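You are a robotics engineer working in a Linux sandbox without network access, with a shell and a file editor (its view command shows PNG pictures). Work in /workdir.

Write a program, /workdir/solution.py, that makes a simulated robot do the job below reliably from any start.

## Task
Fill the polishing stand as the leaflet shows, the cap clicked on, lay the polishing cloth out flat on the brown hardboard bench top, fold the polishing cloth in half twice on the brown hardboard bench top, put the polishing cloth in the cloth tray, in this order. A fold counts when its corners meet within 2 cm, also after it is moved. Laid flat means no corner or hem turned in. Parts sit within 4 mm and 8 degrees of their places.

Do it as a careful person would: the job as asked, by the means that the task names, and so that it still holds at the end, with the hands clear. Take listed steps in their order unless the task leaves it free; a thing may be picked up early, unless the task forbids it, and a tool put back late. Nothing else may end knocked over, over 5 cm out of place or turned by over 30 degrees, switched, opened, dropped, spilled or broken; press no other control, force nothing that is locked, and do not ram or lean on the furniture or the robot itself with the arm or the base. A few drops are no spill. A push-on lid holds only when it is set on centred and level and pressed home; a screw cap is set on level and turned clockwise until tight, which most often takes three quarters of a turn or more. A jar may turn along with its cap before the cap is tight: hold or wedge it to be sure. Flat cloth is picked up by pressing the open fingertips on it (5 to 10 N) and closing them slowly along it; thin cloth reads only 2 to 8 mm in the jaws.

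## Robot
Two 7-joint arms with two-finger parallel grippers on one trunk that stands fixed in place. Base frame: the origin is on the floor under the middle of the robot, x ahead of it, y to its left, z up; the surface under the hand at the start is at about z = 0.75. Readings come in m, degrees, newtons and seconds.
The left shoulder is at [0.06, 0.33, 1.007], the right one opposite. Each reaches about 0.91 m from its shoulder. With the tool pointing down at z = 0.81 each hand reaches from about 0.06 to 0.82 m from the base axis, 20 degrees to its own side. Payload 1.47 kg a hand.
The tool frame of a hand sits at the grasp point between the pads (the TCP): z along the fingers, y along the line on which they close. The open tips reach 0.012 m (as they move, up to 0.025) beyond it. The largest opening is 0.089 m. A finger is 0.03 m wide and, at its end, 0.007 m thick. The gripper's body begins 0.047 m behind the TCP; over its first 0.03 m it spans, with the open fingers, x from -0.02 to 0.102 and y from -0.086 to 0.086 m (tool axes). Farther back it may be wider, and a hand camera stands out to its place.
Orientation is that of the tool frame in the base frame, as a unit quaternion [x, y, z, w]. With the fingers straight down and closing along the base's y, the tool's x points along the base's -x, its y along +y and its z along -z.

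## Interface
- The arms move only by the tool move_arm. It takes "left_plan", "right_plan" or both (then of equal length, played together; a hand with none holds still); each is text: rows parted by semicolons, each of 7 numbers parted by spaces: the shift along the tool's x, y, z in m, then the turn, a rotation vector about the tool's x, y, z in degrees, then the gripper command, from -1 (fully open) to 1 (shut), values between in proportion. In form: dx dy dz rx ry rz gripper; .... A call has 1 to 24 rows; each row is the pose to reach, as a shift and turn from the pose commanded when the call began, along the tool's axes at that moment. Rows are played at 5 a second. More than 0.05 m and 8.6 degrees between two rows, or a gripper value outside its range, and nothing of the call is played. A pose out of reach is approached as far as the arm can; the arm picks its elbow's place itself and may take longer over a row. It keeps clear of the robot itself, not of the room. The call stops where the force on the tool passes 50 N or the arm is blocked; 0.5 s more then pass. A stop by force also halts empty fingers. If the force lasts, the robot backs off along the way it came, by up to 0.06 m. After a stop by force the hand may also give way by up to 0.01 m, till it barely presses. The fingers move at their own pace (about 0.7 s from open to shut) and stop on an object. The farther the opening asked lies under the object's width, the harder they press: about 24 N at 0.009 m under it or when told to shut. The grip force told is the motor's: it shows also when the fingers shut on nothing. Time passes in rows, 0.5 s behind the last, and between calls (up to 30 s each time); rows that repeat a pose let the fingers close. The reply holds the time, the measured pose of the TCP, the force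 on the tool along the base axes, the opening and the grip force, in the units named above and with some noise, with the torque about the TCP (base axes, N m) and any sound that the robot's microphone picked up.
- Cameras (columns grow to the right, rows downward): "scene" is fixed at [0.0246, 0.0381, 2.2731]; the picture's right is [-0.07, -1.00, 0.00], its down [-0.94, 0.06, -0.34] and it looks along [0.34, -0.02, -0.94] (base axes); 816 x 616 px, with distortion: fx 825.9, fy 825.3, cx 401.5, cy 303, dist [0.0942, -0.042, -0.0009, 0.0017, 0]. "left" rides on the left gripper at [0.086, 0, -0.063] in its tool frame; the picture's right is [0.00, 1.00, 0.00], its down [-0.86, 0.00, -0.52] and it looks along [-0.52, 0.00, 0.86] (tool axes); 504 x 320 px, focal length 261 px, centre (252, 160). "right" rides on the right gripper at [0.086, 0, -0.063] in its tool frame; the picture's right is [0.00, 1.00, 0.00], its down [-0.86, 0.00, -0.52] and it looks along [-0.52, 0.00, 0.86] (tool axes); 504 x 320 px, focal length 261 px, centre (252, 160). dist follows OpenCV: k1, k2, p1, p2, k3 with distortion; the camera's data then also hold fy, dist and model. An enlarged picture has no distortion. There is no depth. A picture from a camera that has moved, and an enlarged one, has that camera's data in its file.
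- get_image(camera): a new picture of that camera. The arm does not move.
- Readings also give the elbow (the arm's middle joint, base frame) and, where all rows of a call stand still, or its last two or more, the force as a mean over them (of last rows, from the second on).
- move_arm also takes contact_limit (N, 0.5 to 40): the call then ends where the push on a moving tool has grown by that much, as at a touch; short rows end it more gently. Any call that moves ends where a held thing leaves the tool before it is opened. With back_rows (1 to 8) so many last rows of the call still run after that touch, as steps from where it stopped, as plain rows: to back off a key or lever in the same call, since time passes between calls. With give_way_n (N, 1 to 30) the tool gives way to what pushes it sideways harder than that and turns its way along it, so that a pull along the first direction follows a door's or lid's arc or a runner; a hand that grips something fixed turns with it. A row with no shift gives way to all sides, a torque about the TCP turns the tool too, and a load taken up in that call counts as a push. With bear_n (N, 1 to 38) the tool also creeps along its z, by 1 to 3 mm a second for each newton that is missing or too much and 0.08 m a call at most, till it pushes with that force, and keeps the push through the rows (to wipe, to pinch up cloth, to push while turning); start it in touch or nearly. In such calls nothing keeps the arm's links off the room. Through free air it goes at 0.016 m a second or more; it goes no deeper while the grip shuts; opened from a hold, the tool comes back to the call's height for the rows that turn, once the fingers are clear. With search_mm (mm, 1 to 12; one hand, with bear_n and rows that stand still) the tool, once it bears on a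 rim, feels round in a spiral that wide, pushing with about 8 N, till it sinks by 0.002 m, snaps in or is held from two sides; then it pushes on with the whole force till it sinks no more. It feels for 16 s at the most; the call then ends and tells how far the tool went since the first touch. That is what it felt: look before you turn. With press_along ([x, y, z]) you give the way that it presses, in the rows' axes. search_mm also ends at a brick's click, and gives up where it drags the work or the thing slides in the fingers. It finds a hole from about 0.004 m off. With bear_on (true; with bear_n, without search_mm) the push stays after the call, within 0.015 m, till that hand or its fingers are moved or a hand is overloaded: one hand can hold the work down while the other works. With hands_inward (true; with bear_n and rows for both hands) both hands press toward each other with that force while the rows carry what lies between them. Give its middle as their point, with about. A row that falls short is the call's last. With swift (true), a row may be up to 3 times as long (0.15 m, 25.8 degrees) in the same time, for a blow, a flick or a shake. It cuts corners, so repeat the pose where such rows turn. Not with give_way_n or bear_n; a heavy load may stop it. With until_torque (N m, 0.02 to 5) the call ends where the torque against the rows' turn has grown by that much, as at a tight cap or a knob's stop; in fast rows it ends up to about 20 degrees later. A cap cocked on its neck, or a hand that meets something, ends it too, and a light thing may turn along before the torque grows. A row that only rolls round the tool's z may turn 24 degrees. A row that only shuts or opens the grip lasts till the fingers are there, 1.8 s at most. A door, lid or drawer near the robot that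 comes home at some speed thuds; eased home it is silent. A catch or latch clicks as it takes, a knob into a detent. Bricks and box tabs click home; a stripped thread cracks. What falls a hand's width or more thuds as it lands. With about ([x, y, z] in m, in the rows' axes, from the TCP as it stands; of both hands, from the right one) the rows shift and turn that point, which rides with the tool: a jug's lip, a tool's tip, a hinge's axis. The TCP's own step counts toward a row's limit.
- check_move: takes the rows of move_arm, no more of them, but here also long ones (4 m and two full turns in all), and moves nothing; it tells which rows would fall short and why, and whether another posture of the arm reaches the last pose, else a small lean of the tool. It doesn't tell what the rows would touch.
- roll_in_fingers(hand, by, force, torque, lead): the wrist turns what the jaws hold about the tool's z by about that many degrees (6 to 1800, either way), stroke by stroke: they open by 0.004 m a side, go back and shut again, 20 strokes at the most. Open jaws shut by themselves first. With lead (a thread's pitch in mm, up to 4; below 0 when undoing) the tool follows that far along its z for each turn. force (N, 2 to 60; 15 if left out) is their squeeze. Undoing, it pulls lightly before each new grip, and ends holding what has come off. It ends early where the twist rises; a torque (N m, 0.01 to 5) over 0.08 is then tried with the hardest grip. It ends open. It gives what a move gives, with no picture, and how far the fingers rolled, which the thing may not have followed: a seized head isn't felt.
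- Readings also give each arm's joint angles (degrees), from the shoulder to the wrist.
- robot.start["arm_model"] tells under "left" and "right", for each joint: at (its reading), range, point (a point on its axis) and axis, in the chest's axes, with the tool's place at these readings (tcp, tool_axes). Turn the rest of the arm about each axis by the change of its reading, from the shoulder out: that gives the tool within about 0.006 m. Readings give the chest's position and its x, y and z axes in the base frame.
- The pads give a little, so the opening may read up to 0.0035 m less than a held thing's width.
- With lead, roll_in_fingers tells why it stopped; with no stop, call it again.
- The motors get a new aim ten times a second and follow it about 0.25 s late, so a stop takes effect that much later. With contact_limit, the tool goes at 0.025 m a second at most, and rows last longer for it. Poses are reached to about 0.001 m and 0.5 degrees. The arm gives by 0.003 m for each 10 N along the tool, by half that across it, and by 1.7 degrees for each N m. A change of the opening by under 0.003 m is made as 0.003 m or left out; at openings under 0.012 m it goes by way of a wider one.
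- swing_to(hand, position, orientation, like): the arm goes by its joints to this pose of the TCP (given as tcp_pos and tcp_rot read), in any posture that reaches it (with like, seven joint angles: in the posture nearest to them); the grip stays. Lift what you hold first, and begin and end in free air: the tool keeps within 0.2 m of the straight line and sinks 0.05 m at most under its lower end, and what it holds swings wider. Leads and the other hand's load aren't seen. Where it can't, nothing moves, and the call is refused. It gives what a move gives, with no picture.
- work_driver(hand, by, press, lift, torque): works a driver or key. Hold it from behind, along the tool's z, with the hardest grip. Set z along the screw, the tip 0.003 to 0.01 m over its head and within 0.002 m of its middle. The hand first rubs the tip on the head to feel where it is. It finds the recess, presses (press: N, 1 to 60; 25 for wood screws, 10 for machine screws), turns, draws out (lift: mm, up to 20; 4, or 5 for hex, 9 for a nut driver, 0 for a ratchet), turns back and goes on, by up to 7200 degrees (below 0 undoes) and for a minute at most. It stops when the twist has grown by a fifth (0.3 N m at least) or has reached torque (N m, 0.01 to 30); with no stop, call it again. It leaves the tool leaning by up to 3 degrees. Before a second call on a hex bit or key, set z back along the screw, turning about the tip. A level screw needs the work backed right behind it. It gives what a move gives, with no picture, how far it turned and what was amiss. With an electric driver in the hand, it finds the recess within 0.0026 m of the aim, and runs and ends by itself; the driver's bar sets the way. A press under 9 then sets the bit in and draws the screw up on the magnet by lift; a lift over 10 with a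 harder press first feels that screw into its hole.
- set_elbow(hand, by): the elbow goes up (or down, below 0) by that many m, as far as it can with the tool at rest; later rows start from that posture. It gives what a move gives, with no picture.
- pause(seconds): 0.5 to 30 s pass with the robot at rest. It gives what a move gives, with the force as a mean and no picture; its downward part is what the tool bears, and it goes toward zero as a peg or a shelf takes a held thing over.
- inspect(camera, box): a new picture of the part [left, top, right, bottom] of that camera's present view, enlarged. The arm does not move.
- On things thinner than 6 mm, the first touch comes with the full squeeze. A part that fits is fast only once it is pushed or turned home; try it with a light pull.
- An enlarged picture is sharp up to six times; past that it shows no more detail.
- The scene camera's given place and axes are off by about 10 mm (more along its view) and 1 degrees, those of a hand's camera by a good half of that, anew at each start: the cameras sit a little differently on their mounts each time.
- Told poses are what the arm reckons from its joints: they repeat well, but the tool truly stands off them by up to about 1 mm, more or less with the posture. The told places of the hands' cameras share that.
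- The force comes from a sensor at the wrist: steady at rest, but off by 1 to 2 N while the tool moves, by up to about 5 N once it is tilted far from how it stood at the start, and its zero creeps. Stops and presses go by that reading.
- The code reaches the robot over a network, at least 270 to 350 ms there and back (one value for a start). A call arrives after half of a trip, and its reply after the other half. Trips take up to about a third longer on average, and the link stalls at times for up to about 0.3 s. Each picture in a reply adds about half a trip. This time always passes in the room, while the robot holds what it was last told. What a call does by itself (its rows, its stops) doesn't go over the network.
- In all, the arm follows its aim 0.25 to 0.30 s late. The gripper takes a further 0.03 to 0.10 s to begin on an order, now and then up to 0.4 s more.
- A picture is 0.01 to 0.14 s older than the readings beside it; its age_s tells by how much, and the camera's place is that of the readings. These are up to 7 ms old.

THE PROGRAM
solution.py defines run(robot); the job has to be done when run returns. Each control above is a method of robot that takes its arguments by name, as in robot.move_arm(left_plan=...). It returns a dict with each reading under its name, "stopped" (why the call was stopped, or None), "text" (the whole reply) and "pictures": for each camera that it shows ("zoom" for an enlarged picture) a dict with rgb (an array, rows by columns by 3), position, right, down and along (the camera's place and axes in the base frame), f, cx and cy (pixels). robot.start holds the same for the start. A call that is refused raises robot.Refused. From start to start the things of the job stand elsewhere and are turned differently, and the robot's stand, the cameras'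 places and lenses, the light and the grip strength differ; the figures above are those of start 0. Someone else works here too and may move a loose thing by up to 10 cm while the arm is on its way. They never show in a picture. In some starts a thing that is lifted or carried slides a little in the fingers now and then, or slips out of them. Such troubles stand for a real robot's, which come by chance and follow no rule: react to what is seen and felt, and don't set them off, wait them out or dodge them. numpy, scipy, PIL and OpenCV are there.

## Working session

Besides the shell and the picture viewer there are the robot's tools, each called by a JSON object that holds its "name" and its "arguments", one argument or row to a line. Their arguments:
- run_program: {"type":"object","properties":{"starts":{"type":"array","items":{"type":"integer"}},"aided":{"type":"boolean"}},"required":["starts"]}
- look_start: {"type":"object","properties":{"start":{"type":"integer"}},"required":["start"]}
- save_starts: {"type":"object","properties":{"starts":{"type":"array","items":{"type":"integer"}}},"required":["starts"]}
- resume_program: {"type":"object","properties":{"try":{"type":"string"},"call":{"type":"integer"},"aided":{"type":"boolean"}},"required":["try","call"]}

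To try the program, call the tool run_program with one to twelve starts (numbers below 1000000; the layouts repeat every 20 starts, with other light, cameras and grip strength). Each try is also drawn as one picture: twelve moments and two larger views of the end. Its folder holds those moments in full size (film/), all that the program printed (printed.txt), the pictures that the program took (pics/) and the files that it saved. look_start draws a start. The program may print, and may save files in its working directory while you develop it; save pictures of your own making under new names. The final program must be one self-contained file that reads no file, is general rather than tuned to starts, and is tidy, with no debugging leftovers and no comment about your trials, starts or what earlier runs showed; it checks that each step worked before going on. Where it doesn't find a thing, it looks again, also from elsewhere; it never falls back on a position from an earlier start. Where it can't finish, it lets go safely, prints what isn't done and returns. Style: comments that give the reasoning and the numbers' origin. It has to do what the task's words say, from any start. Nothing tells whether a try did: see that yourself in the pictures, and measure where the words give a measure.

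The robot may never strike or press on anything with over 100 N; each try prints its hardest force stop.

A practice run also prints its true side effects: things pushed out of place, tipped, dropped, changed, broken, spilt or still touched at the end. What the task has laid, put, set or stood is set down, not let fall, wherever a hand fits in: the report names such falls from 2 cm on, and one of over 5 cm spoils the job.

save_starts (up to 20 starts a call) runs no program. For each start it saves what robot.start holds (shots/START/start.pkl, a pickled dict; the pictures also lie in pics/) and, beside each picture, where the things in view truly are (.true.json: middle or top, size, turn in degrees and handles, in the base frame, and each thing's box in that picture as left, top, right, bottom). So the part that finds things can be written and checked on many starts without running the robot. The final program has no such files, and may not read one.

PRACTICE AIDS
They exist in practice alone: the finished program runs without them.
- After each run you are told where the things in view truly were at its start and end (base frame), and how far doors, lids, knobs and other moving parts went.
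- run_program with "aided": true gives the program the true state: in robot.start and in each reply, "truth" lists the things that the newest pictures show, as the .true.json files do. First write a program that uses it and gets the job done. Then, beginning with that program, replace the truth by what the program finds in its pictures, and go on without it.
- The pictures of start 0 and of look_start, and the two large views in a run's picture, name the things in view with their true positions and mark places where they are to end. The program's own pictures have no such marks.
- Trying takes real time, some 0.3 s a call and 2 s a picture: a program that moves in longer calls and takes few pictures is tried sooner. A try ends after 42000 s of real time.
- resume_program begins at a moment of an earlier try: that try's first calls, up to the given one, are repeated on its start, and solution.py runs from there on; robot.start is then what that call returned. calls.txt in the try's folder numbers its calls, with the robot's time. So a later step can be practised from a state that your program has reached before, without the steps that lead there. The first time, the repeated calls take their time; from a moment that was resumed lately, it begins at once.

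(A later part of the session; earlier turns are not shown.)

View /tmp/z.png

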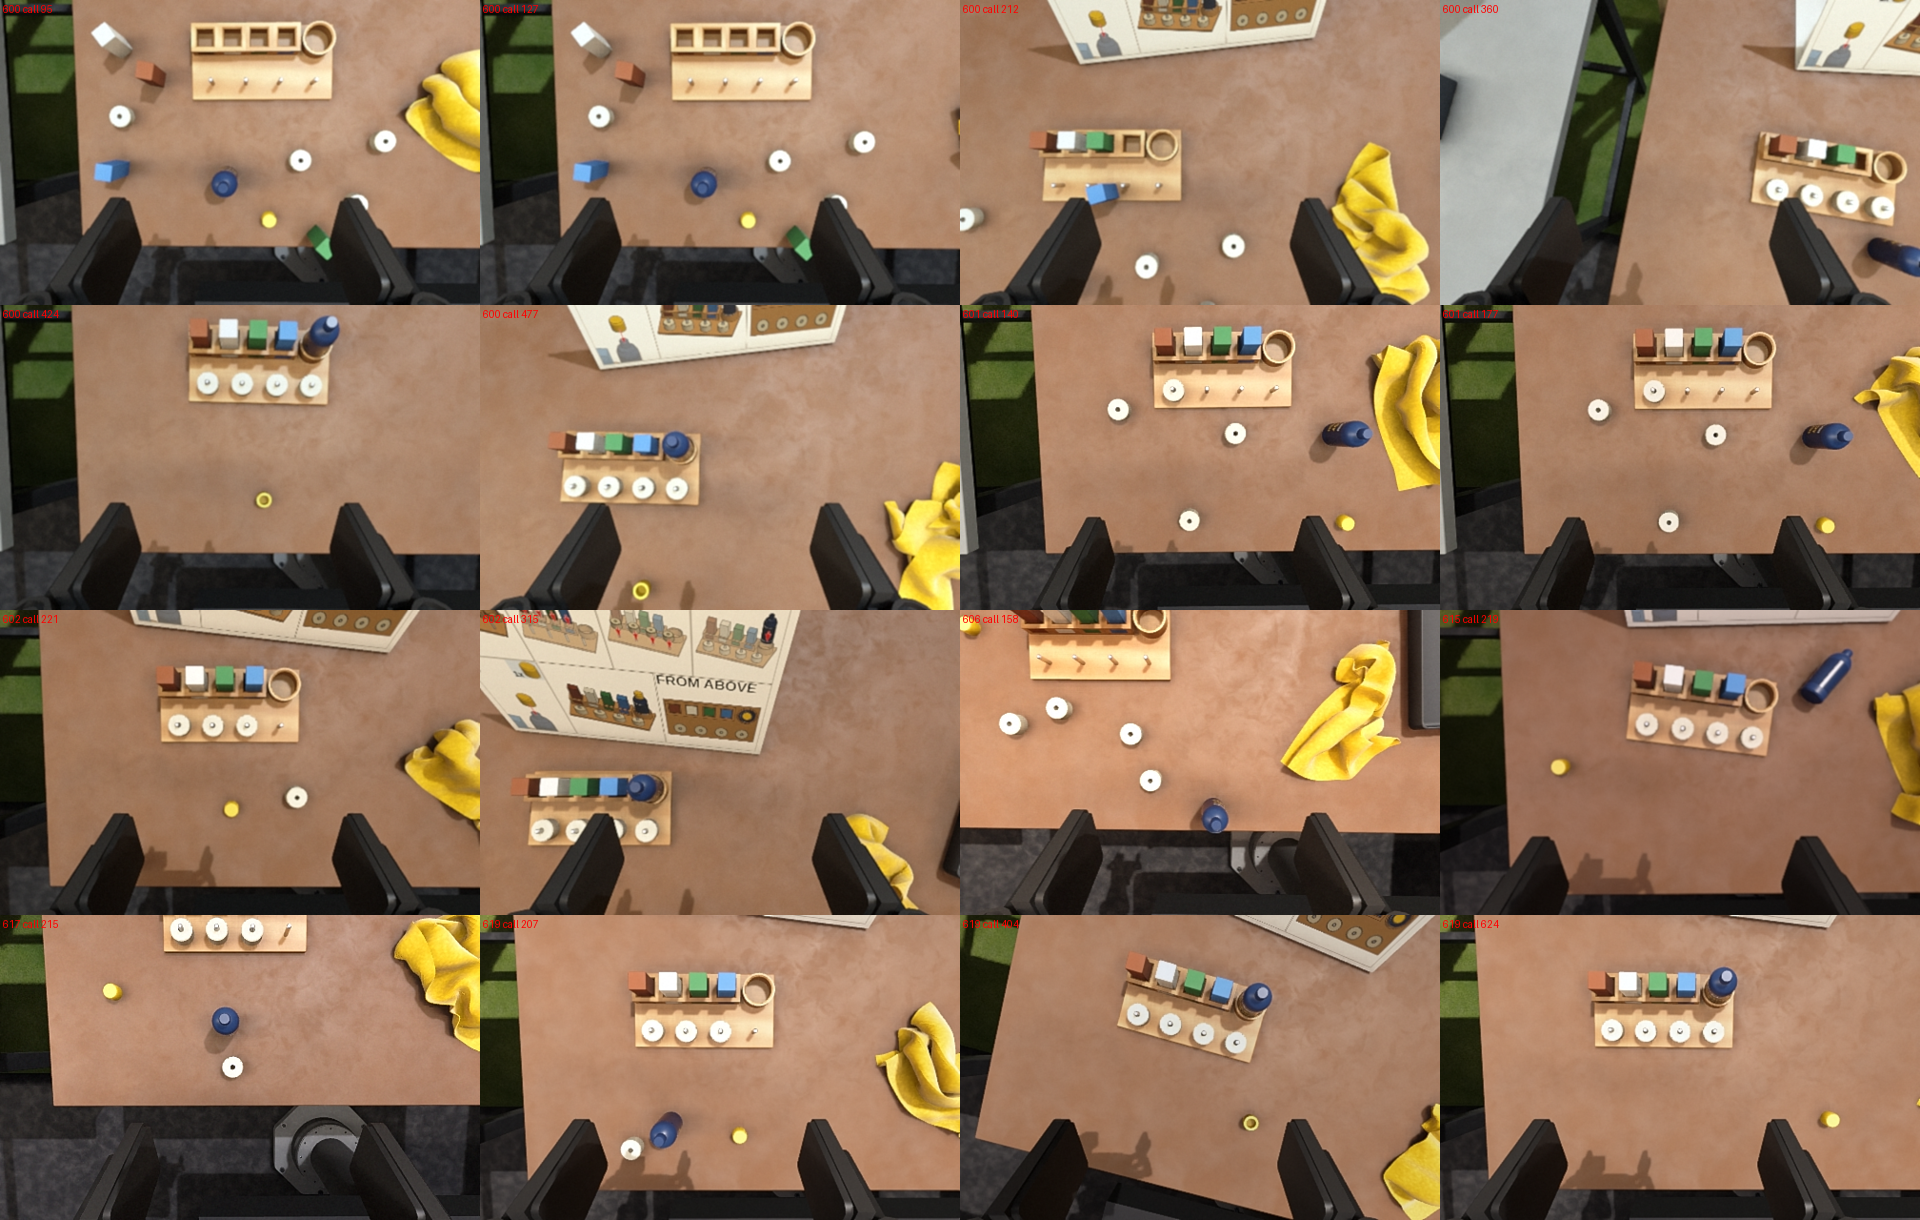

